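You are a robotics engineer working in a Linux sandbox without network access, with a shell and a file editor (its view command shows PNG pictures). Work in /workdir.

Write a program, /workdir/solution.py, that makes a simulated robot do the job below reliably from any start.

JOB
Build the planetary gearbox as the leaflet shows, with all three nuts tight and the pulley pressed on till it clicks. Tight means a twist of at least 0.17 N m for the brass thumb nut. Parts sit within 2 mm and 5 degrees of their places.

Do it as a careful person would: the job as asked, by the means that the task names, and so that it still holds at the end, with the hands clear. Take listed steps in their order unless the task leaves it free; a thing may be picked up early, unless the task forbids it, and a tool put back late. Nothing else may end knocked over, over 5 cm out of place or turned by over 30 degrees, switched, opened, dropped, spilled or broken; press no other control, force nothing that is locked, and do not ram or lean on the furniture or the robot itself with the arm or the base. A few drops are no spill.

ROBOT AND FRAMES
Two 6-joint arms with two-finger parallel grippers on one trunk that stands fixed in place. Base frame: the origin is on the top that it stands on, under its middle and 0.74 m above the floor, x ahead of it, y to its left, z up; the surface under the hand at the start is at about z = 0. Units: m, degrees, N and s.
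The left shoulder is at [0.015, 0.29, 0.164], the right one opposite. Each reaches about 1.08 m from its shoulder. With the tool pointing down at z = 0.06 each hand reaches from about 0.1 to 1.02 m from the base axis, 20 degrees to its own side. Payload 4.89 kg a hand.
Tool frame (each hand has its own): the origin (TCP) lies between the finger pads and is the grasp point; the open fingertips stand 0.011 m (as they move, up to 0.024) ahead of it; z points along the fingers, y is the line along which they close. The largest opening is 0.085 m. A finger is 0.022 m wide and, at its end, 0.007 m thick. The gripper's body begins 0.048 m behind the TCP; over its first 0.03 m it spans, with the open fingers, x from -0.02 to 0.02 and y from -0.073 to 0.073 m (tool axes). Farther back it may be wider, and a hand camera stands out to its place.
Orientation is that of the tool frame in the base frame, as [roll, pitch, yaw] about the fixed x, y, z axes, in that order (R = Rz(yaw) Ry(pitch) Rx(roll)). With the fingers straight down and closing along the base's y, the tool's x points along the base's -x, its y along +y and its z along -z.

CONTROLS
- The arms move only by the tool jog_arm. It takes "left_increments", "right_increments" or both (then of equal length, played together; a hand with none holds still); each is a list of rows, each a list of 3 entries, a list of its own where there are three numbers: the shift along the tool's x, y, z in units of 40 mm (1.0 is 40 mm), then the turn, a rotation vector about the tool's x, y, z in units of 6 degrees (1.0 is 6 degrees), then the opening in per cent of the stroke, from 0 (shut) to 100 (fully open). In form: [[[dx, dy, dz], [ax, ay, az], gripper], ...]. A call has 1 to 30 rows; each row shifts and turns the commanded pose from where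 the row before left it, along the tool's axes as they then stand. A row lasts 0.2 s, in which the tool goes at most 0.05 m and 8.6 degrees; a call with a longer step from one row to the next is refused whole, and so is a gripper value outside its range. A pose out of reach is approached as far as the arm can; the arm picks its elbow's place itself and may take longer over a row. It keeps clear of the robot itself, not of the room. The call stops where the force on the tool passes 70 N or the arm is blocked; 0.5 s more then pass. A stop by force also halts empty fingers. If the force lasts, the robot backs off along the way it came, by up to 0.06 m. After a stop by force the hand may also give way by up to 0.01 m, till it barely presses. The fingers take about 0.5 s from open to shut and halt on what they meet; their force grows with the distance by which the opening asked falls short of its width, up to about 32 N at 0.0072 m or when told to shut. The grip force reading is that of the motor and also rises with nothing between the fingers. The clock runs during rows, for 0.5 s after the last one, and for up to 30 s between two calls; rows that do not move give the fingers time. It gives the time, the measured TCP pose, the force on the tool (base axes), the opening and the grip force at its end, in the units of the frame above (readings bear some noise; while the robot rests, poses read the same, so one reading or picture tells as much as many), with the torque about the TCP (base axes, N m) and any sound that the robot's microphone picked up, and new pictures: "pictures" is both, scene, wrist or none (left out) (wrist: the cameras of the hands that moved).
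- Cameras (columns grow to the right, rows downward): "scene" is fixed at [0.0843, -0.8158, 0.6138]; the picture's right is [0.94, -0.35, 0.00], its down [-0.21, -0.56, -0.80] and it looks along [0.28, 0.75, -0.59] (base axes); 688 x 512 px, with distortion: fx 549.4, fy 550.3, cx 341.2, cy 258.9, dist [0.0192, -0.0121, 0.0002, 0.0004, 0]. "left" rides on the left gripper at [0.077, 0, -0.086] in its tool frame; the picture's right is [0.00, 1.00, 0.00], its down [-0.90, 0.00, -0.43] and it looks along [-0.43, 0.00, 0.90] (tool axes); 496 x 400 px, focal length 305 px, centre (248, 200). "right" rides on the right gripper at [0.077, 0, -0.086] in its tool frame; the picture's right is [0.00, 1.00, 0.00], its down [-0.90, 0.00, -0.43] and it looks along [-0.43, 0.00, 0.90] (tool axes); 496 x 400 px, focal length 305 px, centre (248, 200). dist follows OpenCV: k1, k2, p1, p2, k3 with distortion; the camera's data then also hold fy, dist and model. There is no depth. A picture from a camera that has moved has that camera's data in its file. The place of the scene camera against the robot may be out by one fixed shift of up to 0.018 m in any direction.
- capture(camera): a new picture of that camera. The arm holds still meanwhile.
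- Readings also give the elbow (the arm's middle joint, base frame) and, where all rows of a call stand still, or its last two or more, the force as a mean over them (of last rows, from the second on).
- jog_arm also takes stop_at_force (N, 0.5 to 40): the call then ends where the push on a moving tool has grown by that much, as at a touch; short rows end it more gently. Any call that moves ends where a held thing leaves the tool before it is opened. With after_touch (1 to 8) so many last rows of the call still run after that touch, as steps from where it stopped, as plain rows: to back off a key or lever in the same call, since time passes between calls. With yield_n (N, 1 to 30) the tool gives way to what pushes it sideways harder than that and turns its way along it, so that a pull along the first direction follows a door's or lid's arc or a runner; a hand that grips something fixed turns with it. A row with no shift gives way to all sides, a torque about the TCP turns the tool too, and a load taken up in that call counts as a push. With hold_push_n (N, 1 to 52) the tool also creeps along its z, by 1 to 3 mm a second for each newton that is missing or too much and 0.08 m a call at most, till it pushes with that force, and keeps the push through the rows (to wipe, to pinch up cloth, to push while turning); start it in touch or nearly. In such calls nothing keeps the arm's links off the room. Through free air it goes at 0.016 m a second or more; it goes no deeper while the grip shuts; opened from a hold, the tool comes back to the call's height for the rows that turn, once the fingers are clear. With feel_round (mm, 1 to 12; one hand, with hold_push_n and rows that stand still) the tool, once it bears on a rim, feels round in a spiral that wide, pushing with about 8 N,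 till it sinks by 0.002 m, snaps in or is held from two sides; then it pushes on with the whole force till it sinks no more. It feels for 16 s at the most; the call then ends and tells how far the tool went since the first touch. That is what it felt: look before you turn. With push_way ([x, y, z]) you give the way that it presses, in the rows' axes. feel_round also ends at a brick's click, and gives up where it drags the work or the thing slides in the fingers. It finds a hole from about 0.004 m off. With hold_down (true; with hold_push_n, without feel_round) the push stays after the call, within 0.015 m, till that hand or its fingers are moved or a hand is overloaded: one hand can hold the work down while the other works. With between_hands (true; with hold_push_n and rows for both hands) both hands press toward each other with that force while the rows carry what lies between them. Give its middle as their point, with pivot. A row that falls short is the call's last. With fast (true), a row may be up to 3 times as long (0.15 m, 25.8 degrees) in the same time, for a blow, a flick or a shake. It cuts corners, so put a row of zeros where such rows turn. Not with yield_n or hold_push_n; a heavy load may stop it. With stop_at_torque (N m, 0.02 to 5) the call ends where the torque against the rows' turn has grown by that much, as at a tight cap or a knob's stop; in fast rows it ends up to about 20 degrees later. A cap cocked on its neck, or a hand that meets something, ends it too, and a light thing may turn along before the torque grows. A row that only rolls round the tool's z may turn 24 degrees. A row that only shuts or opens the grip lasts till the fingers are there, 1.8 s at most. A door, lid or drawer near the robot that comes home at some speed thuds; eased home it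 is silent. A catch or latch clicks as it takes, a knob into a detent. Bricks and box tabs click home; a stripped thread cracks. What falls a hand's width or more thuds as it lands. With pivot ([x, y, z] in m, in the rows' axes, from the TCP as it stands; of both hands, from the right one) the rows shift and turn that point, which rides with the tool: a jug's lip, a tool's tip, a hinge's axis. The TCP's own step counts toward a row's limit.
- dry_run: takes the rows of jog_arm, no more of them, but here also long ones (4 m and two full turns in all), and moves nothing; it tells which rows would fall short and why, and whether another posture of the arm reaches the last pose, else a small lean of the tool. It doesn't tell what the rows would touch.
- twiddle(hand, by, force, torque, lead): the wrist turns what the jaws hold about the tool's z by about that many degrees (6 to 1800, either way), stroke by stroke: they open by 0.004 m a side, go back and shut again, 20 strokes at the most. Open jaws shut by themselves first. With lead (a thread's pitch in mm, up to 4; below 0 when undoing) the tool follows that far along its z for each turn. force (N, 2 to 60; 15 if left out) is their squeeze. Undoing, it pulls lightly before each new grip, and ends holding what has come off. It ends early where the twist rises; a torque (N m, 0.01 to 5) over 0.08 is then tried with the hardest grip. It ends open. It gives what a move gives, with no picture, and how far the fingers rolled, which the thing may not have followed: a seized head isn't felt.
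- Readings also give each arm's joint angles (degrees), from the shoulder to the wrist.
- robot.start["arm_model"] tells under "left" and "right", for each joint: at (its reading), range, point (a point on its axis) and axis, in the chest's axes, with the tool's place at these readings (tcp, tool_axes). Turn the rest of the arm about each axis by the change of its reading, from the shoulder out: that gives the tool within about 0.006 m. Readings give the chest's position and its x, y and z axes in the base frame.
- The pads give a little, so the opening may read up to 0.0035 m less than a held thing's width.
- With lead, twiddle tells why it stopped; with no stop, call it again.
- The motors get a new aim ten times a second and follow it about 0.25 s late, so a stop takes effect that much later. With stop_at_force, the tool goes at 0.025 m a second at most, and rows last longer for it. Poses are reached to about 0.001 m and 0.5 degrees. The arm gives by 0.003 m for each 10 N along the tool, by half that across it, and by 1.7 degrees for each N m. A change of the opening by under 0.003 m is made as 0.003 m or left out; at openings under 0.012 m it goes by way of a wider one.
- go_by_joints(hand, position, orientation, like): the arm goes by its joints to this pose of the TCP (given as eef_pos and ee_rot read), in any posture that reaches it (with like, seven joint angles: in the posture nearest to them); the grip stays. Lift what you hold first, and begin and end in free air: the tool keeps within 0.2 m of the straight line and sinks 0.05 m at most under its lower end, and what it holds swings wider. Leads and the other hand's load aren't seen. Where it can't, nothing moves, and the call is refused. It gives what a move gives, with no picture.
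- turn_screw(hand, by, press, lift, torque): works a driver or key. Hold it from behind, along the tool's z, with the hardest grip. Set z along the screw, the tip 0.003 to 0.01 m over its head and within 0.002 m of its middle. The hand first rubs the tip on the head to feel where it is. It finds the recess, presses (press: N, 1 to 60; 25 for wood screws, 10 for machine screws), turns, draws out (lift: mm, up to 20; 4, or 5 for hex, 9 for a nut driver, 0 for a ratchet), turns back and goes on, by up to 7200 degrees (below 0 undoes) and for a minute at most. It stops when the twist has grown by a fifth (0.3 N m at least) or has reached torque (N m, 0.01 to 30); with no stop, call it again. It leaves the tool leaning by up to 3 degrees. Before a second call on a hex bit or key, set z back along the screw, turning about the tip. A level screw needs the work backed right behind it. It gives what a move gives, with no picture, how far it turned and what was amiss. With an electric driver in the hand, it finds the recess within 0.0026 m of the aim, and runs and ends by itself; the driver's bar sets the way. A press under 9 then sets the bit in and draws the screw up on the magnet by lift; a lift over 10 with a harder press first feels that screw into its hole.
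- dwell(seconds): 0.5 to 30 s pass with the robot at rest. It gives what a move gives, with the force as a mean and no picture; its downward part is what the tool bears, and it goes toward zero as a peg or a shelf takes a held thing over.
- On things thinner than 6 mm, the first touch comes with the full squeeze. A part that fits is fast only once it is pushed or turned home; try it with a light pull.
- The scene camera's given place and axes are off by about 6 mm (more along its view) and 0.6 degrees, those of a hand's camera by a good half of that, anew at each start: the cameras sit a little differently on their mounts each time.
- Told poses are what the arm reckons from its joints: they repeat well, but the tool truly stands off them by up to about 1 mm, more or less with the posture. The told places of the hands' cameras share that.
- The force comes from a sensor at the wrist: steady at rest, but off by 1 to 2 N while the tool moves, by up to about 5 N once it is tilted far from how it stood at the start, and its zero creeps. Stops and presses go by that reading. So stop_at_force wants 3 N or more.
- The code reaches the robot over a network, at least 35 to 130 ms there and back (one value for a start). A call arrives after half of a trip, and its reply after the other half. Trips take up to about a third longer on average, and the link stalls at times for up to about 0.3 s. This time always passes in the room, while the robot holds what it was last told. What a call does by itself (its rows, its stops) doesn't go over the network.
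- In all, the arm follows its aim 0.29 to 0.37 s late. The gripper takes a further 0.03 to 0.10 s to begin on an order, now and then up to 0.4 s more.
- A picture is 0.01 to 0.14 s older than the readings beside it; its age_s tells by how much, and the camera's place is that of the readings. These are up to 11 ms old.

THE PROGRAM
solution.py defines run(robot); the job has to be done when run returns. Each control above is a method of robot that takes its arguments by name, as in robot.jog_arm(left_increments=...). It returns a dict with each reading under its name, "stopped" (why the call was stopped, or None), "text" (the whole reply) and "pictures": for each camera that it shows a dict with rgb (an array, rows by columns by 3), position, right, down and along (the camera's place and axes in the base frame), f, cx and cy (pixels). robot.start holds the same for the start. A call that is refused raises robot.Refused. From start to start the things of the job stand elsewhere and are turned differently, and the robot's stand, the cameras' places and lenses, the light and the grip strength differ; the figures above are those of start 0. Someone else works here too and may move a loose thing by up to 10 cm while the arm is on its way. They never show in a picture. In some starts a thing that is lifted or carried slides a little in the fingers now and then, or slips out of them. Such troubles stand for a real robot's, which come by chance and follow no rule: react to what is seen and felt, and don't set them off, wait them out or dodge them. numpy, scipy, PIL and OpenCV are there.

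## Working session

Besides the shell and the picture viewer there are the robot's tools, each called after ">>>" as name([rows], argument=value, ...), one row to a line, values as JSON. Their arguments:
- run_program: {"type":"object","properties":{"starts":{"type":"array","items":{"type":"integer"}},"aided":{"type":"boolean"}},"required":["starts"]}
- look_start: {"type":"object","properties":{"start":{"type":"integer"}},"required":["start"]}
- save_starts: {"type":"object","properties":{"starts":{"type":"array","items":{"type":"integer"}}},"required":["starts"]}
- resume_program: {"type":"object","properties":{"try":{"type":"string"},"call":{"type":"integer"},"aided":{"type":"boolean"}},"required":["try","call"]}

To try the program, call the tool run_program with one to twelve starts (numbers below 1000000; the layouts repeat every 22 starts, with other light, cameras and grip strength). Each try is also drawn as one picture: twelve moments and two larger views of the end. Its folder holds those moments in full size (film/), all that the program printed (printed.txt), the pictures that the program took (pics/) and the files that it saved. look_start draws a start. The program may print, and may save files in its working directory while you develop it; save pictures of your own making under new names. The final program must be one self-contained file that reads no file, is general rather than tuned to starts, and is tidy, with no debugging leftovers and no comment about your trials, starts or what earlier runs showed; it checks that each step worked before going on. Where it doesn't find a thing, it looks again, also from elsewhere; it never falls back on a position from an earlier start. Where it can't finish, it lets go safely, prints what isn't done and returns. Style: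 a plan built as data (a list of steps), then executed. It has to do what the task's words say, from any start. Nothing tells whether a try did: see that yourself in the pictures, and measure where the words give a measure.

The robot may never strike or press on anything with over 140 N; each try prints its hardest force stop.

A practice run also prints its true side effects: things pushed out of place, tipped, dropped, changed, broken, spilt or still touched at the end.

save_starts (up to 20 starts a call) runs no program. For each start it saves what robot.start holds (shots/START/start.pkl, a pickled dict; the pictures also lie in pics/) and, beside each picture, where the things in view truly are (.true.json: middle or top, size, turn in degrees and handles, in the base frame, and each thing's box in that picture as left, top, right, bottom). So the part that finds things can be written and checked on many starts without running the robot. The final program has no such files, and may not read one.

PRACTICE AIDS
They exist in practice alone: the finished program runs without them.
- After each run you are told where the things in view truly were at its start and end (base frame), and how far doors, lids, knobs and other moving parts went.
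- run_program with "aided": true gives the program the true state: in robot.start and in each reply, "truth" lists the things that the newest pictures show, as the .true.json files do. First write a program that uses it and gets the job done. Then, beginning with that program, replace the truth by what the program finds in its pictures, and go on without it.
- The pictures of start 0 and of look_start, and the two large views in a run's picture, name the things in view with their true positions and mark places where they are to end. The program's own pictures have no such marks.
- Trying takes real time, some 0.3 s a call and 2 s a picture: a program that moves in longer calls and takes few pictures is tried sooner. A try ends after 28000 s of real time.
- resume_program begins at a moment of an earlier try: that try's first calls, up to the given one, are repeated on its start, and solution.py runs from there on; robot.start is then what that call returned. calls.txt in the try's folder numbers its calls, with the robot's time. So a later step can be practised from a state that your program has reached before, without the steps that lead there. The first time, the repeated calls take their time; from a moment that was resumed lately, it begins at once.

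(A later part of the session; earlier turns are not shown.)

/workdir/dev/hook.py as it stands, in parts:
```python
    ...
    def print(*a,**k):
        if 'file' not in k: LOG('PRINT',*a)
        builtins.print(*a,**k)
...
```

```bash
cd /workdir; cut -c1-260 runs/013_start1/log.txt | grep -v " found "
```

```text
[14 47s] calibration right housing (302.82 28.19 0.00 | r0.0 p0.0 y28.1) (75.51 -1.60 -87.67 | r-25.3 p-0.2 y89.8) [np.float64(0.66), np.float64(0.61), np.float64(0.68), np.float64(0.67)]
[19 72s] calibration left housing (303.22 27.92 0.00 | r0.0 p0.0 y27.7) (77.72 0.69 -89.09 | r-25.4 p0.1 y90.3) [np.float64(0.69), np.float64(0.68), np.float64(0.7), np.float64(0.73)]
[19 72s] ===== 0 housing
[19 72s] ===== 1 large bearing
[22 93s] hold left (186.08 103.80 29.31 | r0.0 p0.0 y131.8) 42 14 direct part (186.08 103.80 0.00 | r0.0 p0.0 y-3.2)
[26 101s] grip 42.0 err (0.19 -0.07 0.01 | r-0.1 p0.0 y-0.2) None
[27 105s] held (-0.19 0.02 29.30 | r-0.1 p-0.1 y135.2) near (-0.52 -0.09 29.93 | r-0.6 p0.6 y135.2) far (-0.82 -0.11 30.24 | r-0.9 p0.8 y135.2) [0.8  0.81]
[27 105s] gearbox by housing (1.09 -1.61 0.00 | r0.0 p0.0 y-0.1) 0.69
[33 114s] lowered (-0.44 0.16 -3.08 | r0.1 p-0.2 y-0.0) [-1.3 -1.7  0.6] ["stopped in row 9 (left hand): the force on the tool changed by as much as was asked; the commanded pose now lies on the row's line, as far along as th"]
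[34 120s] felt (-0.05 -0.42 1.62 | r-0.3 p-0.4 y-0.2) ['the left tool went since the first touch: [-0.0003, 0.0005, -0.0035]', 'stopped in row 3 (left hand): it sank and bears again, or is held from two sides; the commanded pose is now the measured one']
[35 121s] lowered (-0.05 -0.42 1.62 | r-0.3 p-0.3 y-0.2) [-1.1 -1.9  3.4] []
[38 126s] gearbox by housing (0.20 -0.03 0.00 | r0.0 p0.0 y-0.3) 0.69
[38 126s] placed (-0.25 0.09 -0.85 | r-0.1 p-0.3 y0.0) 0.93 ([0.302, 0.028, 0.014], [0.008, 0.02], -30.0, 0)
[38 126s] ===== 2 carrier
[43 131s] hold left (198.42 305.06 56.79 | r0.0 p-25.0 y172.1) 10 14 relay part (195.14 305.52 0.00 | r0.0 p0.0 y82.1)
[50 143s] grip 10.0 err (0.18 -0.19 0.08 | r0.1 p0.1 y-0.0) None
[53 150s] set down carrier (210.00 160.00 0.00 | r-0.0 p0.0 y52.1) err (0.01 0.46 0.34 | r-0.0 p-0.1 y0.3)
[58 155s] hold left (210.27 159.97 55.20 | r0.0 p0.0 y141.8) 10 14 direct part (210.27 159.97 -0.00 | r0.0 p0.0 y51.8)
[65 165s] grip 10.0 err (-0.70 -0.04 -0.00 | r0.1 p-0.3 y0.1) None
[66 169s] held (0.99 0.14 55.20 | r0.3 p0.1 y89.9) near (0.98 -0.08 55.40 | r0.4 p0.0 y89.6) far (0.89 -0.12 55.51 | r0.4 p-0.1 y89.6) [0.62 0.62]
[66 169s] gearbox by housing (0.05 0.08 0.00 | r0.0 p0.0 y0.3) 0.7
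[72 180s] lowered (-0.80 -0.24 0.51 | r-0.2 p0.0 y0.3) [-0.6 -1.   1.2] ["stopped in row 18 (left hand): the force on the tool changed by as much as was asked; the commanded pose now lies on the row's line, as far along as t"]
[75 185s] gearbox by housing (0.01 0.13 0.00 | r0.0 p0.0 y-0.1) 0.67
[75 185s] carrier (0.31 -0.56 1.00 | r0.0 p0.0 y-0.5)
[75 185s] placed (0.22 0.10 0.42 | r-0.0 p-0.5 y0.1) 0.78 ([0.296, 0.028, 0.022], [0.001, 0.043], -92.0, 0)
[75 185s] ===== 3 pin
[78 189s] hold left (125.84 129.90 38.68 | r0.0 p0.0 y135.3) 8 14 direct part (125.84 129.90 0.00 | r0.0 p0.0 y0.3)
[83 197s] grip 8.0 err (-0.46 -0.38 0.28 | r-0.1 p0.0 y0.3) None
[84 201s] held (0.47 0.31 38.40 | r-0.1 p-0.1 y134.7) near (-0.68 0.08 38.46 | r-0.3 p-0.1 y134.7) far (-0.77 -0.00 38.38 | r-0.6 p1.5 y134.7) [0.59 0.58]
[84 201s] gearbox by housing (-0.37 0.39 0.00 | r0.0 p0.0 y-0.1) 0.68
[84 201s] carrier (0.22 -0.56 1.00 | r0.0 p0.0 y-0.3)
[90 211s] lowered (-0.01 0.42 1.45 | r-0.0 p0.1 y-0.1) [0.8 1.1 4.6] []
[93 216s] gearbox by housing (0.20 -0.38 0.00 | r0.0 p0.0 y0.1) 0.7
[93 216s] carrier (-0.06 -0.38 1.00 | r0.0 p0.0 y0.5)
[93 216s] placed (-0.49 0.31 -0.00 | r-0.1 p-0.1 y0.0) 0.71 ([0.317, 0.05, 0.039], [0.024, 0.054], -69.0, 0)
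[93 216s] ===== 4 pin
[96 221s] hold left (366.10 -63.45 38.68 | r0.0 p0.0 y135.0) 8 14 direct part (366.10 -63.45 0.00 | r0.0 p0.0 y0.0)
[103 231s] grip 8.0 err (-0.32 -0.18 -0.12 | r0.2 p0.1 y0.0) None
[104 234s] held (0.25 0.31 38.80 | r0.1 p0.2 y135.0) near (0.29 0.15 38.81 | r-0.3 p0.8 y135.0) far (-3.49 -0.13 44.19 | r-0.6 p0.5 y135.0) [0.66 0.6 ]
[104 234s] gearbox by housing (-0.04 0.28 0.00 | r0.0 p0.0 y0.1) 0.66
[104 234s] carrier (0.13 -0.25 1.00 | r0.0 p0.0 y0.4)
[110 243s] lowered (0.13 -0.37 -4.39 | r-0.0 p0.0 y0.1) [-1.1 -1.2  0.1] ["stopped in row 8 (left hand): the force on the tool changed by as much as was asked; the commanded pose now lies on the row's line, as far along as th"]
[111 261s] felt (1.81 -2.90 7.12 | r-0.3 p0.2 y1.4) ['the left tool went since the first touch: [-0.0028, -0.0005, -0.0065]']
[112 263s] lowered (1.89 -2.97 5.32 | r-0.2 p0.2 y0.5) [-0.7 -1.2  0.4] []
[115 267s] gearbox by housing (0.09 -0.20 -0.00 | r0.0 p0.0 y-0.2) 0.66
[115 267s] carrier (0.03 -0.66 1.00 | r0.0 p0.0 y4.7)
[115 267s] placed (0.29 -0.93 0.45 | r0.1 p-0.5 y-0.0) 0.27 ([0.272, 0.027, 0.037], [0.021, 0.052], -7.0, 14)
[115 267s] ===== 5 pin
[118 271s] hold left (407.94 -32.37 38.68 | r0.0 p0.0 y135.2) 8 14 direct part (407.94 -32.37 0.00 | r0.0 p0.0 y0.2)
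[125 281s] grip 8.0 err (-0.06 -0.55 -0.42 | r0.0 p-0.3 y-0.0) None
[126 284s] held (0.27 0.55 39.10 | r0.2 p-0.2 y135.0) near (0.13 0.29 39.03 | r-0.1 p0.4 y135.0) far (-3.45 -0.03 44.04 | r-0.4 p0.3 y135.0) [0.59 0.7 ]
[126 284s] gearbox by housing (0.11 -0.17 0.00 | r0.0 p0.0 y0.3) 0.65
[126 284s] carrier (-0.32 -0.07 1.00 | r0.0 p0.0 y5.2)
[132 294s] lowered (0.08 -0.18 0.73 | r0.1 p0.5 y0.1) [-0.8 -0.6  2.3] ["stopped in row 11 (left hand): the force on the tool changed by as much as was asked; the commanded pose now lies on the row's line, as far along as t"]
[135 299s] gearbox by housing (0.07 0.21 0.00 | r0.0 p0.0 y-0.1) 0.68
[135 299s] carrier (-0.08 -0.20 1.00 | r0.0 p0.0 y4.9)
[135 299s] placed (-0.29 0.39 -0.51 | r-0.3 p-0.1 y0.0) 0.65 ([0.317, 0.005, 0.039], [0.024, 0.054], -53.0, 0)
[135 299s] ===== 6 ring gear
[139 309s] hold right (288.11 -98.14 27.36 | r0.0 p0.0 y-156.5) 23.2 14 direct part (308.44 -144.80 0.00 | r0.0 p0.0 y23.5)
[146 319s] grip 23.2 err (0.30 -0.15 -0.04 | r0.1 p-0.3 y-0.1) None
[147 323s] held (-0.10 -50.70 27.49 | r0.1 p-0.3 y-179.9) near (-0.40 -50.87 27.30 | r0.0 p0.1 y179.9) far (-0.41 -50.87 27.29 | r0.1 p0.2 y179.9) [0.66 0.66]
[147 323s] gearbox by housing (-0.44 0.41 0.00 | r0.0 p0.0 y0.4) 0.6
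[147 323s] carrier (-0.05 -0.21 1.00 | r0.0 p0.0 y4.7)
[153 337s] lowered (0.27 0.07 -0.14 | r0.3 p0.1 y-0.1) [ 0.3 -0.1 -2.5] ["stopped in row 29 (right hand): the force on the tool changed by as much as was asked; the commanded pose now lies on the row's line, as far along as "]
[156 342s] gearbox by ring gear (-0.31 -0.11 0.00 | r0.0 p0.0 y0.0) 0.75
[156 342s] carrier (-0.43 -0.06 1.00 | r0.0 p0.0 y5.2)
[156 342s] placed (-0.04 0.00 0.17 | r-0.1 p-0.1 y-0.0) 0.74 ([0.308, 0.027, 0.037], [0.03, 0.044], -92.0, 0)
[156 342s] ===== 7 planet gear
[159 346s] hold right (211.40 -115.20 39.09 | r0.0 p0.0 y-133.5) 18 14 direct part (211.40 -115.20 0.00 | r0.0 p0.0 y16.5)
[166 355s] grip 17.6 err (0.07 0.07 0.59 | r0.0 p0.2 y-0.3) None
[167 360s] held (-0.20 -0.07 38.50 | r0.1 p0.2 y-149.7) near (-0.88 -0.05 39.05 | r0.3 p0.8 y-149.5) far (-1.99 -0.23 40.65 | r-0.1 p1.4 y-149.1) [0.63 0.63]
[167 360s] gearbox by ring gear (-0.26 0.10 0.00 | r0.0 p0.0 y0.0) 0.74
[167 360s] carrier (-0.40 0.05 1.00 | r0.0 p0.0 y5.1)
[173 371s] lowered (-0.56 0.11 0.55 | r0.0 p-0.0 y-0.3) [ 0.8 -0.1  0.4] ["stopped in row 21 (right hand): the force on the tool changed by as much as was asked; the commanded pose now lies on the row's line, as far along as "]
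[176 376s] gearbox by ring gear (-0.11 0.08 0.00 | r0.0 p0.0 y-0.0) 0.72
[176 376s] carrier (-0.39 -0.13 1.00 | r0.0 p0.0 y6.4)
[176 376s] placed (0.25 0.05 0.75 | r0.4 p-0.3 y-0.3) 0.6 ([0.314, 0.052, 0.041], [0.03, 0.052], 97.0, 0)
[176 376s] ===== 8 planet gear
[180 386s] hold left (364.27 365.74 39.09 | r0.0 p0.0 y-165.4) 18 14 direct part (364.27 365.74 0.00 | r0.0 p0.0 y-0.4)
[185 394s] grip 0.0 err (0.34 0.15 -0.41 | r-0.3 p-0.1 y0.2) None
[187 396s] PRINT planet gear: the fingers did not get hold of the planet gear; trying again
[190 400s] hold left (426.66 138.49 39.09 | r0.0 p0.0 y163.9) 18 14 direct part (426.66 138.49 0.00 | r0.0 p0.0 y-1.1)
[197 410s] grip 17.6 err (0.50 0.08 0.29 | r-0.4 p0.1 y0.2) None
[198 414s] held (-0.57 -0.35 38.80 | r-0.4 p-0.0 y164.8) near (-1.14 -0.13 39.42 | r-0.6 p1.0 y164.7) far (-2.33 -0.13 41.14 | r-0.5 p1.1 y164.8) [0.72 0.7 ]
[198 414s] gearbox by ring gear (0.69 -0.52 0.00 | r0.0 p0.0 y-0.3) 0.78
[198 414s] carrier (-0.05 -0.24 1.00 | r0.0 p0.0 y6.2)
[202 423s] lowered (-0.86 -0.34 0.62 | r0.0 p0.1 y0.1) [-0.4 -1.2  1.4] ["stopped in row 21 (left hand): the force on the tool changed by as much as was asked; the commanded pose now lies on the row's line, as far along as t"]
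[205 428s] gearbox by ring gear (0.08 0.34 0.00 | r0.0 p0.0 y-0.1) 0.8
[205 428s] carrier (-0.18 -0.38 1.00 | r0.0 p0.0 y6.7)
[205 428s] placed (-0.07 0.16 0.70 | r0.5 p-0.1 y0.1) 0.74 ([0.276, 0.026, 0.041], [0.03, 0.052], -51.0, 0)
[205 428s] ===== 9 planet gear
[207 433s] PRINT planet gear: the planet gear is not where it was; trying again
[210 437s] hold left (408.88 436.85 39.09 | r0.0 p0.0 y-160.6) 18 14 direct part (408.88 436.85 0.00 | r0.0 p0.0 y4.4)
[217 476s] grip 17.2 err (-0.18 -0.43 -0.21 | r0.4 p0.0 y0.1) None
[218 480s] PRINT planet gear: the planet gear slipped out of the fingers; trying again
[220 483s] PRINT planet gear: the planet gear is not where it was; trying again
[223 486s] hold left (418.70 147.40 39.09 | r0.0 p0.0 y165.4) 18 14 direct part (418.70 147.40 0.00 | r0.0 p0.0 y15.4)
[230 496s] grip 17.6 err (0.01 0.41 -0.31 | r-0.3 p-0.1 y-0.1) None
[231 499s] held (0.06 -0.62 39.40 | r-0.2 p-0.2 y150.1) near (0.06 -0.26 40.04 | r-0.7 p0.5 y149.6) far (-1.89 0.09 42.91 | r-0.1 p0.7 y149.2) [0.66 0.7 ]
[231 499s] gearbox by ring gear (-0.21 -0.18 0.00 | r0.0 p0.0 y0.0) 0.79
[231 499s] carrier (-0.31 -0.35 1.00 | r0.0 p0.0 y6.5)
[234 508s] lowered (-0.55 -0.34 0.65 | r0.0 p0.0 y0.1) [-1.1 -1.5  2. ] ["stopped in row 21 (left hand): the force on the tool changed by as much as was asked; the commanded pose now lies on the row's line, as far along as t"]
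[237 513s] gearbox by ring gear (-0.30 0.26 0.00 | r0.0 p0.0 y0.1) 0.79
[237 513s] carrier (-0.19 -0.32 1.00 | r0.0 p0.0 y6.6)
[237 513s] placed (0.40 -0.16 -0.25 | r-0.4 p-0.3 y-0.3) 0.71 ([0.317, 0.005, 0.041], [0.03, 0.052], 72.0, 0)
[237 513s] ===== 10 sun gear
[237 513s] sun phases [-97. -17. -91.]
[240 517s] hold left (126.89 41.59 51.70 | r0.0 p0.0 y164.4) 12 14 direct part (126.89 41.59 0.00 | r0.0 p0.0 y14.4)
[247 528s] grip 12.0 err (-0.05 -0.49 -0.40 | r-0.1 p-0.1 y0.1) None
[247 528s] sun phases [-97. -17. -91.]
[248 532s] held (0.14 0.40 52.10 | r-0.0 p-0.1 y149.9) near (-0.13 0.03 52.10 | r0.4 p-0.5 y151.3) far (-1.96 -0.06 55.68 | r0.0 p-0.5 y151.2) [0.54 0.53]
[248 532s] gearbox by ring gear (0.22 -0.36 0.00 | r0.0 p0.0 y-0.0) 0.79
[248 532s] carrier (-0.27 -0.10 1.00 | r0.0 p0.0 y6.3)
[248 532s] sun phases [-88.  -3. -74.]
[251 540s] lowered (-0.41 0.10 0.30 | r0.0 p-0.2 y-0.2) [-1.2 -1.6  1.9] ["stopped in row 15 (left hand): the force on the tool changed by as much as was asked; the commanded pose now lies on the row's line, as far along as t"]
[254 545s] gearbox by ring gear (0.17 0.24 0.00 | r0.0 p0.0 y-0.1) 0.81
[254 545s] carrier (-0.22 -0.03 1.00 | r0.0 p0.0 y6.4)
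[254 545s] placed (0.86 -0.21 0.31 | r-0.0 p-1.1 y0.2) 0.65 ([0.303, 0.028, 0.06], [0.03, 0.089], -34.0, 0)
[254 545s] ===== 11 cover
[258 556s] hold right (247.60 -296.16 43.58 | r0.0 p-25.0 y-175.0) 42 14 relay part (247.94 -296.13 0.00 | r0.0 p0.0 y80.0)
[262 564s] grip 41.6 err (-0.33 -0.39 -0.62 | r-0.2 p-0.3 y-0.1) None
[265 570s] set down cover (310.00 -260.00 0.00 | r-0.0 p0.0 y80.0) err (1.31 0.10 -2.48 | r0.2 p-0.1 y-0.0)
[270 576s] hold right (310.06 -260.51 42.01 | r0.0 p0.0 y-166.3) 42 14 direct part (310.06 -260.51 0.00 | r0.0 p0.0 y73.7)
[274 583s] grip 42.0 err (-0.29 -0.27 0.31 | r0.3 p-0.1 y-0.2) None
[275 589s] held (0.36 0.49 41.70 | r0.2 p0.2 y120.2) near (-0.13 0.22 42.78 | r-0.2 p0.0 y120.3) far (-0.16 0.22 42.85 | r-0.2 p0.0 y120.3) [0.71 0.7 ]
[275 589s] gearbox by ring gear (-0.17 0.15 0.00 | r0.0 p0.0 y0.6) 0.75
[275 589s] carrier (0.18 -0.06 1.00 | r0.0 p0.0 y7.3)
[279 601s] lowered (-0.24 0.08 0.78 | r0.3 p-0.1 y-0.1) [-0.3 -0.3  2.5] []
[282 606s] gearbox by cover (-0.61 0.13 0.00 | r0.0 p0.0 y0.2) 0.73
[282 606s] placed (-0.02 -0.08 -0.24 | r-0.1 p0.3 y-0.0) 0.73 ([0.308, 0.027, 0.058], [0.044, 0.072], -92.0, 0)
[282 606s] ===== 12 thumb nut
[285 610s] hold right (442.00 -67.52 29.92 | r0.0 p0.0 y-149.7) 22 14 direct part (442.00 -67.52 0.00 | r0.0 p0.0 y0.3)
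[292 620s] grip 21.2 err (-0.17 -0.31 -0.18 | r-0.1 p0.3 y-0.1) None
[293 622s] PRINT thumb nut: the thumb nut slipped out of the fingers; trying again
[296 626s] hold right (433.18 -232.09 29.92 | r0.0 p0.0 y-165.1) 22 14 direct part (433.18 -232.09 0.00 | r0.0 p0.0 y-0.1)
[303 636s] grip 21.6 err (0.13 0.23 -0.08 | r0.2 p0.2 y-0.1) None
[304 641s] held (-0.23 -0.13 30.00 | r0.2 p0.1 y-164.9) near (-0.89 0.07 30.39 | r0.0 p-0.5 y-164.9) far (-0.73 0.02 30.53 | r-0.4 p-1.5 y-164.9) [0.76 0.77]
[304 641s] gearbox by cover (-0.04 -0.02 0.00 | r0.0 p0.0 y-0.0) 0.71
[310 650s] lowered (-0.37 0.32 -5.71 | r0.3 p0.1 y-0.2) [-0.5  0.3 -0.3] ["stopped in row 7 (right hand): the force on the tool changed by as much as was asked; the commanded pose now lies on the row's line, as far along as t"]
[311 712s] twiddled (-1.97 0.01 -2.70 | r0.2 p-0.7 y160.6) ['fingers rolled: 1060.0', 'strokes: 7']
[313 782s] twiddled (-1.56 1.04 -0.50 | r0.9 p-0.2 y160.1) ['fingers rolled: 1080.0', 'strokes: 7']
[315 856s] twiddled (-0.98 1.76 0.59 | r-0.0 p-0.8 y-114.8) ['fingers rolled: 278.0', 'strokes: 9', 'stopped: the twist at the wrist rose to the torque asked for']
[318 860s] gearbox by cover (1.17 -0.18 0.00 | r0.0 p0.0 y0.3) 0.69
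[318 860s] placed (-0.33 0.09 -0.12 | r0.4 p0.0 y0.0) 0.73 ([0.276, 0.075, 0.069], [0.062, 0.076], -163.0, 0)
[318 860s] ===== 13 thumb nut
[321 867s] hold right (398.08 41.64 29.92 | r0.0 p0.0 y-149.2) 22 14 direct part (398.08 41.64 0.00 | r0.0 p0.0 y0.8)
[325 873s] grip 22.0 err (-0.31 -0.11 0.42 | r0.1 p-0.2 y0.1) None
[326 877s] held (0.41 0.17 29.50 | r-0.0 p-0.2 y-150.1) near (0.70 0.05 29.87 | r-0.2 p-0.8 y-150.1) far (0.19 0.19 30.95 | r-0.2 p-2.0 y-150.1) [0.76 0.77]
[326 877s] gearbox by cover (0.19 0.48 0.00 | r0.0 p0.0 y0.3) 0.72
[332 886s] lowered (-0.04 0.18 -5.94 | r0.0 p-0.0 y-0.3) [-0.1  0.   0.8] ["stopped in row 8 (right hand): the force on the tool changed by as much as was asked; the commanded pose now lies on the row's line, as far along as t"]
[333 947s] twiddled (0.97 -0.28 -1.73 | r0.7 p0.1 y149.8) ['fingers rolled: 1050.0', 'strokes: 7']
[335 1008s] twiddled (1.28 -0.03 1.27 | r0.3 p0.5 y149.8) ['fingers rolled: 900.0', 'strokes: 6']
[337 1076s] twiddled (1.41 -0.82 1.37 | r0.0 p-0.3 y-103.0) ['fingers rolled: 449.0', 'strokes: 8', 'stopped: the twist at the wrist rose to the torque asked for']
[340 1081s] gearbox by cover (-0.09 0.30 0.00 | r0.0 p0.0 y-0.3) 0.69
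[340 1081s] placed (-0.34 0.02 -0.09 | r-0.1 p0.3 y-0.0) 0.8 ([0.273, -0.019, 0.069], [0.062, 0.076], 40.0, 0)
[340 1081s] ===== 14 thumb nut
[343 1089s] hold right (398.13 -14.45 31.21 | r0.0 p5.0 y148.3) 22 14 relay part (408.19 -20.67 4.77 | r48.0 p0.0 y-121.7)
[350 1101s] grip 21.6 err (-0.18 0.04 -0.08 | r0.1 p0.2 y-0.0) None
[353 1108s] set down thumb nut (390.00 -40.00 0.00 | r-0.0 p0.0 y-151.7) err (0.77 0.41 -0.36 | r-0.2 p0.1 y0.0)
[358 1115s] hold right (389.93 -39.05 29.92 | r0.0 p0.0 y164.9) 22 14 direct part (389.93 -39.05 0.00 | r0.0 p0.0 y-0.1)
[362 1121s] grip 22.0 err (-0.01 -0.16 0.12 | r0.3 p-0.1 y0.0) None
[363 1125s] held (0.06 0.31 29.80 | r0.3 p-0.0 y165.0) near (-0.31 0.15 30.05 | r0.3 p-0.7 y165.0) far (-0.53 -0.04 30.78 | r-0.1 p-1.9 y165.0) [0.76 0.77]
[363 1125s] gearbox by cover (0.30 0.51 0.00 | r0.0 p0.0 y-0.0) 0.71
[366 1130s] lowered (-0.35 -0.34 -5.75 | r0.0 p0.0 y-0.1) [ 0.6  0.1 -2.3] ["stopped in row 7 (right hand): the force on the tool changed by as much as was asked; the commanded pose now lies on the row's line, as far along as t"]
[367 1191s] twiddled (0.02 -0.56 -3.85 | r-0.4 p-0.4 y120.0) ['fingers rolled: 1020.0', 'strokes: 7']
[369 1251s] twiddled (-0.32 -0.43 -0.65 | r0.1 p-0.6 y119.8) ['fingers rolled: 900.0', 'strokes: 6']
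[371 1308s] twiddled (-0.32 -0.85 1.25 | r0.5 p-0.1 y74.5) ['fingers rolled: 456.0', 'strokes: 7', 'stopped: the twist at the wrist rose to the torque asked for']
[374 1313s] gearbox by cover (-0.25 -0.26 0.00 | r0.0 p0.0 y-0.5) 0.74
[374 1313s] placed (-0.17 -0.13 0.16 | r-0.2 p-0.1 y0.0) 0.77 ([0.355, 0.025, 0.069], [0.062, 0.076], 107.0, 0)
[374 1313s] ===== 15 small bearing
[377 1317s] hold right (494.18 -332.85 29.50 | r0.0 p0.0 y-179.0) 32 14 direct part (494.18 -332.85 0.00 | r0.0 p0.0 y1.0)
[384 1345s] grip 31.6 err (0.47 0.36 -0.20 | r0.2 p0.0 y-0.2) None
[385 1351s] held (-0.47 -0.26 29.70 | r0.2 p-0.0 y-179.8) near (-1.39 0.13 30.40 | r0.2 p0.7 y-179.8) far (-2.15 0.13 31.25 | r-0.1 p2.4 y-179.8) [0.71 0.72]
[385 1351s] gearbox by cover (-0.30 0.63 0.00 | r0.0 p0.0 y0.0) 0.7
[391 1362s] lowered (-0.73 -0.02 1.40 | r0.0 p0.0 y0.2) [ 0.3 -0.1  0.7] []
[394 1367s] gearbox by cover (0.11 0.03 0.00 | r0.0 p0.0 y-0.4) 0.68
[394 1367s] placed (-0.48 -0.11 -0.23 | r-0.1 p-0.2 y0.0) 0.79 ([0.301, 0.027, 0.071], [0.066, 0.076], 0.0, 0)
[394 1367s] ===== 16 pulley
[397 1371s] hold right (123.00 -74.18 25.00 | r0.0 p0.0 y-88.3) 34 14 direct part (123.00 -74.18 0.00 | r0.0 p0.0 y1.7)
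[403 1381s] grip 34.0 err (0.24 -0.60 -0.30 | r-0.1 p0.2 y-0.3) None
[404 1385s] held (-0.33 0.55 25.30 | r0.2 p0.1 y-89.7) near (-0.27 0.15 25.41 | r0.3 p-0.3 y-89.7) far (-0.16 0.29 25.25 | r0.2 p-1.0 y-89.7) [0.69 0.69]
[404 1385s] gearbox by cover (-0.05 -0.43 0.00 | r0.0 p0.0 y0.0) 0.65
[410 1395s] lowered (0.09 0.09 -0.89 | r-0.1 p-0.0 y0.1) [ 0.2 -0.3  1. ] ["stopped in row 14 (right hand): the force on the tool changed by as much as was asked; the commanded pose now lies on the row's line, as far along as "]
[411 1412s] pressed (1.00 0.47 -0.49 | r0.2 p-0.4 y0.9) [2.8 3.  5.5] ['the right tool went since the first touch: [-0.0006, -0.0007, 0.0]']
[414 1418s] gearbox by cover (-0.11 0.23 0.00 | r0.0 p0.0 y0.2) 0.62
[414 1418s] placed (0.09 -0.71 1.85 | r-0.1 p-0.0 y0.0) 0.75 None
[415 1424s] PRINT The gearbox is built.
```

View /workdir/runs/013_start1/film.png

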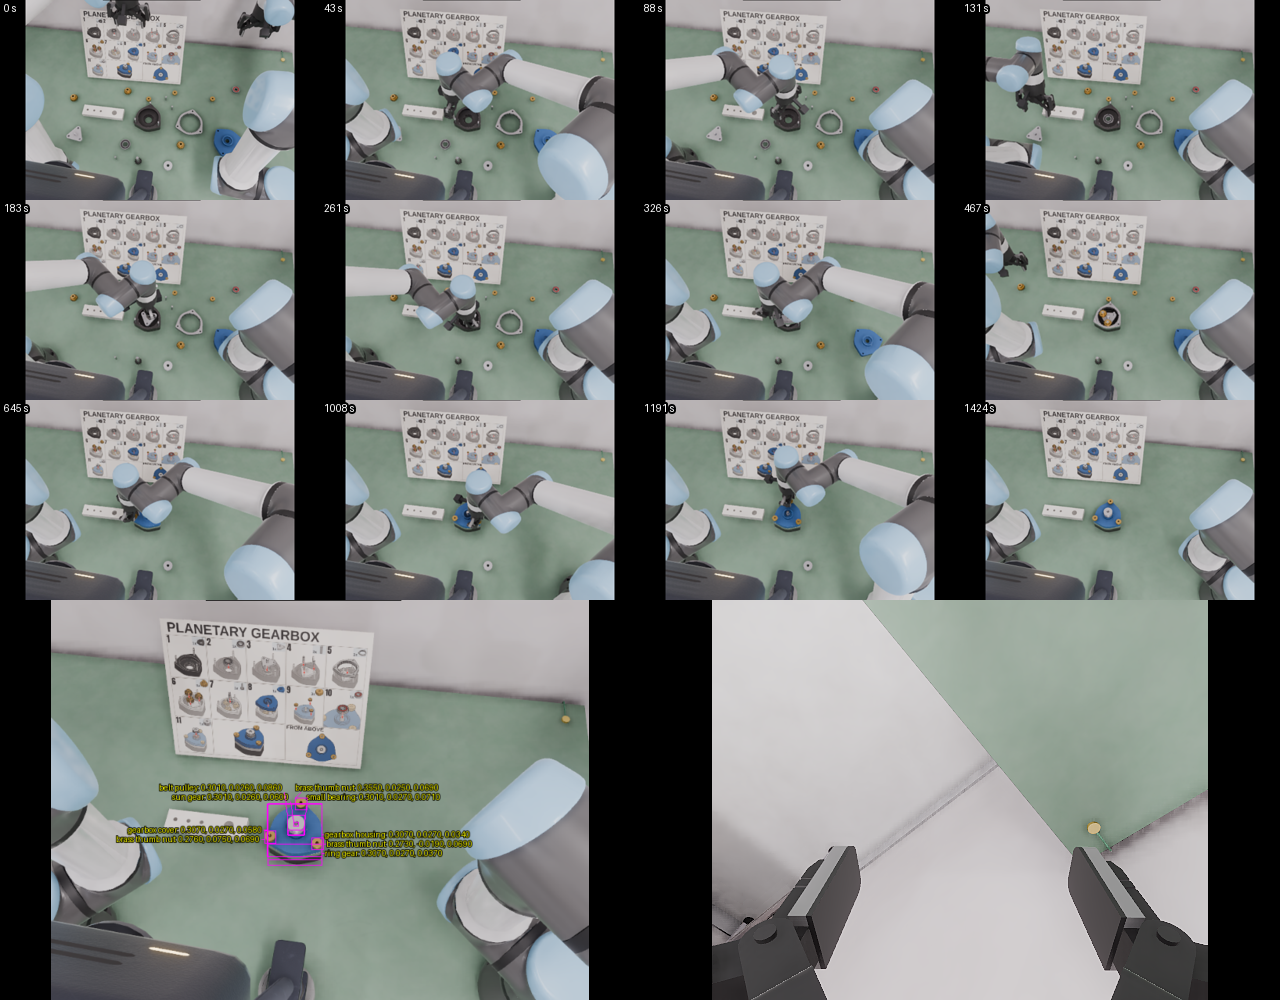

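```bash
cd /workdir
cat > dev/sv.py <<'E'
# python dev/sv.py run n1 n2 ... [-s scale] -> v/sv.png
import pickle,sys,numpy as np,cv2
a=sys.argv[1:]; sc=1.0
if '-s' in a: i=a.index('-s'); sc=float(a[i+1]); del a[i:i+2]
V=pickle.load(open('/workdir/runs/%s/views.pkl'%a[0],'rb')); ns=list(map(int,a[1:]))
if not ns: print([(v[0],v[1][0]) for v in V]); sys.exit()
ims=[]
for v in V:
    if v[0] in ns:
        im=cv2.resize(v[2][...,::-1].copy(),None,fx=sc,fy=sc,interpolation=cv2.INTER_CUBIC); cv2.putText(im,'%d %s'%(v[0],v[1]),(4,16),0,0.6,(0,0,255),2); ims.append(im)
w=3 if sc<=1 else 2
while len(ims)%w and len(ims)>w: ims.append(ims[0]*0)
cv2.imwrite('/workdir/v/sv.png',np.vstack([np.hstack(ims[i:i+w]) for i in range(0,len(ims),w)]))
E
for s in 17 2 5; do python dev/sv.py 013_start$s; done; cut -c1-300 runs/013_start17/log.txt | sed -n '18,50p'; echo; grep -n "calibration" runs/013_start2/log.txt | cut -c1-250; sed -n 210,218p runs/013_start1/calls.txt | cut -c1-200
```

```text
[(4, 'l'), (5, 'l'), (6, 'l'), (8, 'r'), (9, 'r'), (10, 'r'), (11, 'r'), (12, 'r'), (13, 'r'), (14, 'r'), (16, 'l'), (17, 'l'), (18, 'l'), (19, 'l'), (21, 'l'), (30, 'l'), (41, 'l'), (43, 'l'), (44, 'l'), (46, 'l'), (47, 'l'), (49, 'l'), (50, 'l'), (52, 'l'), (53, 'l'), (55, 'l'), (56, 'l'), (58, 'l'), (59, 'l'), (61, 'l'), (62, 'l'), (64, 'l'), (65, 'l'), (67, 'l'), (68, 'l'), (70, 'l'), (71, 'l')]
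[(4, 'l'), (5, 'l'), (6, 'l'), (8, 'r'), (9, 'r'), (10, 'r'), (11, 'r'), (12, 'r'), (13, 'r'), (14, 'r'), (15, 'r'), (16, 'r'), (17, 'r'), (18, 'r'), (19, 'r'), (21, 'l'), (22, 'l'), (23, 'l'), (24, 'l'), (25, 'l'), (27, 'r'), (28, 'r'), (29, 'r'), (30, 'r'), (31, 'r'), (32, 'r'), (33, 'r'), (35, 'l'), (36, 'l'), (37, 'l'), (39, 'r'), (40, 'r'), (41, 'r'), (42, 'r'), (43, 'r'), (44, 'r'), (45, 'r'), (46, 'r'), (47, 'r'), (49, 'l'), (50, 'l'), (51, 'l'), (52, 'l'), (53, 'l'), (55, 'r'), (56, 'r'), (57, 'r'), (58, 'r'), (59, 'r'), (60, 'r'), (61, 'r'), (63, 'l'), (64, 'l'), (65, 'l')]
[(4, 'l'), (5, 'l'), (6, 'l'), (8, 'r'), (9, 'r'), (10, 'r'), (11, 'r'), (12, 'r'), (13, 'r'), (14, 'r'), (16, 'l'), (17, 'l'), (18, 'l'), (19, 'l'), (21, 'l'), (28, 'l'), (39, 'l'), (42, 'l'), (56, 'l'), (65, 'l'), (71, 'l'), (73, 'l'), (79, 'l'), (88, 'l'), (90, 'l'), (99, 'l'), (105, 'l'), (107, 'l'), (113, 'l'), (119, 'l'), (121, 'l'), (127, 'l'), (136, 'l'), (138, 'l'), (147, 'l'), (156, 'l'), (158, 'l'), (167, 'l'), (176, 'l'), (178, 'l'), (193, 'l'), (204, 'l'), (206, 'l'), (215, 'l'), (224, 'l'), (251, 'r')]
[22 92s] hold left (130.04 -45.94 29.31 | r0.0 p0.0 y131.3) 42 14 direct part (130.04 -45.94 0.00 | r0.0 p0.0 y-3.7)
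[29 104s] grip 41.6 err (-0.08 0.14 0.21 | r0.0 p-0.3 y0.4) None
[30 108s] held (0.23 -0.14 29.10 | r0.2 p-0.2 y134.6) near (-0.91 0.15 29.63 | r-0.6 p0.5 y134.6) far (-1.38 0.16 30.06 | r-1.3 p1.2 y134.6) [0.77 0.77]
[30 108s] gearbox by housing (-0.13 0.01 0.00 | r0.0 p0.0 y0.1) 0.64
[36 117s] lowered (-0.84 0.30 -3.17 | r0.0 p-0.0 y-0.0) [ 0.3 -0.1 -0.3] ["stopped in row 10 (left hand): the force on the tool changed by as much as was asked; the commanded pose now lies on the row's line, as far along as t"]
[37 125s] felt (-0.97 -0.60 0.93 | r-0.5 p-0.0 y-0.5) ['the left tool went since the first touch: [-0.0004, -0.0004, -0.003]', 'stopped in row 3 (left hand): it sank and bears again, or is held from two sides; the commanded pose is now the measured one']
[38 127s] lowered (-1.02 -0.52 1.03 | r-0.3 p-0.1 y-0.4) [0.1 1.8 5.6] []
[41 132s] gearbox by housing (-0.15 -0.24 0.00 | r0.0 p0.0 y0.1) 0.65
[41 132s] placed (-0.16 0.09 0.44 | r0.4 p0.1 y0.0) 0.9 ([0.253, 0.051, 0.014], [0.008, 0.02], -67.0, 0)
[41 132s] ===== 2 carrier
[43 136s] found [('planet gear', '(162.02 131.94 0.00 | r0.0 p0.0 y17.5)', np.float64(0.56)), ('thumb nut', '(211.11 -49.19 -0.00 | r0.0 p0.0 y0.2)', np.float64(0.76)), ('sun gear', '(208.55 -123.75 0.00 | r0.0 p0.0 y17.6)', np.float64(0.47)), ('pin', '(173.93 77.54 0.00 | r0.0 p0.0 y0.0)', np.float
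[44 140s] found [('carrier', '(46.64 92.22 0.00 | r0.0 p0.0 y-0.7)', np.float64(0.73)), ('planet gear', '(161.84 131.70 0.00 | r0.0 p0.0 y17.1)', np.float64(0.48)), ('pulley', '(419.15 -23.02 0.00 | r0.0 p0.0 y0.4)', np.float64(0.6)), ('small bearing', '(177.57 -236.71 0.00 | r0.0 p0.0 y0.6)', np.fl
[44 140s] PRINT carrier: the carrier is not where it was; trying again
[46 145s] found [('planet gear', '(162.32 131.45 0.00 | r0.0 p0.0 y17.3)', np.float64(0.58)), ('thumb nut', '(211.25 -49.63 0.00 | r0.0 p0.0 y0.4)', np.float64(0.78)), ('sun gear', '(208.65 -124.36 -0.00 | r0.0 p0.0 y16.8)', np.float64(0.46)), ('pin', '(174.80 77.53 0.00 | r0.0 p0.0 y0.1)', np.float
[47 150s] found [('carrier', '(46.41 92.50 0.00 | r0.0 p0.0 y-0.7)', np.float64(0.75)), ('planet gear', '(161.60 131.93 0.00 | r0.0 p0.0 y17.6)', np.float64(0.49)), ('pulley', '(418.69 -22.98 0.00 | r0.0 p0.0 y0.7)', np.float64(0.63)), ('thumb nut', '(364.55 56.14 0.00 | r0.0 p0.0 y0.1)', np.float64
[47 150s] PRINT carrier: the carrier is not where it was; trying again
[49 155s] found [('planet gear', '(162.37 131.76 0.00 | r0.0 p0.0 y17.5)', np.float64(0.57)), ('thumb nut', '(211.28 -49.39 0.00 | r0.0 p0.0 y0.1)', np.float64(0.77)), ('sun gear', '(208.72 -123.80 0.00 | r0.0 p0.0 y17.5)', np.float64(0.45)), ('pin', '(174.86 77.72 0.00 | r0.0 p0.0 y0.0)', np.float6
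[50 159s] found [('carrier', '(46.41 92.34 0.00 | r0.0 p0.0 y-0.7)', np.float64(0.72)), ('planet gear', '(161.68 131.96 0.00 | r0.0 p0.0 y17.8)', np.float64(0.47)), ('pulley', '(418.73 -22.97 0.00 | r0.0 p0.0 y-0.4)', np.float64(0.65)), ('thumb nut', '(364.73 56.21 0.00 | r0.0 p0.0 y0.2)', np.float6
[50 159s] PRINT carrier: the carrier is not where it was; trying again
[52 164s] found [('planet gear', '(162.59 131.66 -0.00 | r0.0 p0.0 y17.5)', np.float64(0.57)), ('thumb nut', '(211.57 -49.89 0.00 | r0.0 p0.0 y0.0)', np.float64(0.77)), ('sun gear', '(209.02 -124.44 0.00 | r0.0 p0.0 y17.6)', np.float64(0.47)), ('pin', '(174.67 77.75 0.00 | r0.0 p0.0 y0.1)', np.float
[53 169s] found [('carrier', '(46.55 92.15 0.00 | r0.0 p0.0 y-0.7)', np.float64(0.75)), ('planet gear', '(161.70 131.56 0.00 | r0.0 p0.0 y17.1)', np.float64(0.5)), ('pulley', '(419.02 -23.47 0.00 | r0.0 p0.0 y0.1)', np.float64(0.64)), ('thumb nut', '(364.82 55.67 0.00 | r0.0 p0.0 y0.3)', np.float64(
[53 169s] PRINT carrier: the carrier is not where it was; trying again
[55 174s] found [('planet gear', '(162.65 131.81 0.00 | r0.0 p0.0 y17.3)', np.float64(0.58)), ('thumb nut', '(211.77 -49.41 0.00 | r0.0 p0.0 y0.2)', np.float64(0.75)), ('sun gear', '(209.24 -124.12 0.00 | r0.0 p0.0 y17.0)', np.float64(0.48)), ('pin', '(175.38 77.89 0.00 | r0.0 p0.0 y0.0)', np.float6
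[56 178s] found [('carrier', '(46.68 92.21 -0.00 | r0.0 p0.0 y-0.8)', np.float64(0.74)), ('planet gear', '(161.80 131.75 0.00 | r0.0 p0.0 y17.4)', np.float64(0.5)), ('pulley', '(419.46 -23.42 0.00 | r0.0 p0.0 y-0.6)', np.float64(0.59)), ('thumb nut', '(365.01 55.94 0.00 | r0.0 p0.0 y0.1)', np.float6
[56 178s] PRINT carrier: the carrier is not where it was; trying again
[58 183s] found [('planet gear', '(162.39 131.65 0.00 | r0.0 p0.0 y17.3)', np.float64(0.59)), ('thumb nut', '(211.23 -49.63 0.00 | r0.0 p0.0 y-0.0)', np.float64(0.77)), ('sun gear', '(208.78 -124.05 0.00 | r0.0 p0.0 y17.6)', np.float64(0.49)), ('pin', '(174.72 77.89 0.00 | r0.0 p0.0 y0.1)', np.float
[59 187s] found [('carrier', '(46.70 92.41 0.00 | r0.0 p0.0 y-0.6)', np.float64(0.73)), ('planet gear', '(161.81 132.05 0.00 | r0.0 p0.0 y17.7)', np.float64(0.5)), ('pulley', '(419.33 -22.70 0.00 | r0.0 p0.0 y0.5)', np.float64(0.64)), ('thumb nut', '(365.24 56.65 0.00 | r0.0 p0.0 y0.2)', np.float64(
[59 187s] PRINT carrier: the carrier is not where it was; trying again
[61 192s] found [('planet gear', '(162.38 131.76 0.00 | r0.0 p0.0 y17.6)', np.float64(0.56)), ('thumb nut', '(211.25 -49.46 0.00 | r0.0 p0.0 y0.0)', np.float64(0.77)), ('sun gear', '(208.74 -123.90 0.00 | r0.0 p0.0 y17.5)', np.float64(0.45)), ('pin', '(174.66 77.93 0.00 | r0.0 p0.0 y0.1)', np.float6
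[62 197s] found [('carrier', '(46.87 92.03 0.00 | r0.0 p0.0 y-0.7)', np.float64(0.74)), ('planet gear', '(162.01 131.55 0.00 | r0.0 p0.0 y17.4)', np.float64(0.48)), ('pulley', '(420.03 -23.42 0.00 | r0.0 p0.0 y-1.4)', np.float64(0.59)), ('small bearing', '(177.60 -237.19 0.00 | r0.0 p0.0 y0.6)', np.
[62 197s] PRINT carrier: the carrier is not where it was; trying again
[64 202s] found [('planet gear', '(162.39 131.43 0.00 | r0.0 p0.0 y17.5)', np.float64(0.57)), ('thumb nut', '(211.22 -49.87 0.00 | r0.0 p0.0 y0.0)', np.float64(0.77)), ('sun gear', '(208.55 -124.11 0.00 | r0.0 p0.0 y16.9)', np.float64(0.46)), ('pin', '(174.81 77.54 0.00 | r0.0 p0.0 y-0.0)', np.float
[65 206s] found [('carrier', '(46.42 92.47 0.00 | r0.0 p0.0 y-0.7)', np.float64(0.75)), ('planet gear', '(161.62 132.21 0.00 | r0.0 p0.0 y17.8)', np.float64(0.49)), ('pulley', '(418.42 -22.64 0.00 | r0.0 p0.0 y0.3)', np.float64(0.62)), ('thumb nut', '(364.52 56.41 0.00 | r0.0 p0.0 y0.4)', np.float64

7:[14 46s] calibration right housing (293.62 -30.53 0.00 | r0.0 p0.0 y26.4) (70.19 6.24 -83.78 | r-25.1 p-0.1 y93.7) [np.float64(0.68), np.float64(0.65), np.float64(0.67), np.float64(0.28)]
18:[30 114s] calibration right housing (293.37 -30.66 0.00 | r0.0 p0.0 y26.1) (70.07 6.32 -83.74 | r-25.1 p-0.0 y93.9) [np.float64(0.68), np.float64(0.66), np.float64(0.67), np.float64(0.25)]
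25:[42 164s] calibration right housing (293.59 -30.71 0.00 | r0.0 p0.0 y26.4) (70.14 6.26 -83.91 | r-25.1 p-0.1 y93.5) [np.float64(0.7), np.float64(0.65), np.float64(0.68), np.float64(0.24)]
36:[58 230s] calibration right housing (293.65 -30.59 0.00 | r0.0 p0.0 y26.6) (70.34 5.77 -83.87 | r-25.2 p-0.0 y93.4) [np.float64(0.69), np.float64(0.65), np.float64(0.68), np.float64(0.27)]
210 466.7 s dry_run
211 468.2 s jog_arm
212 469.4 s jog_arm
213 470.5 s jog_arm
214 471.6 s jog_arm
215 472.8 s jog_arm
216 474.5 s jog_arm
217 475.6 s jog_arm
218 480.1 s jog_arm
```

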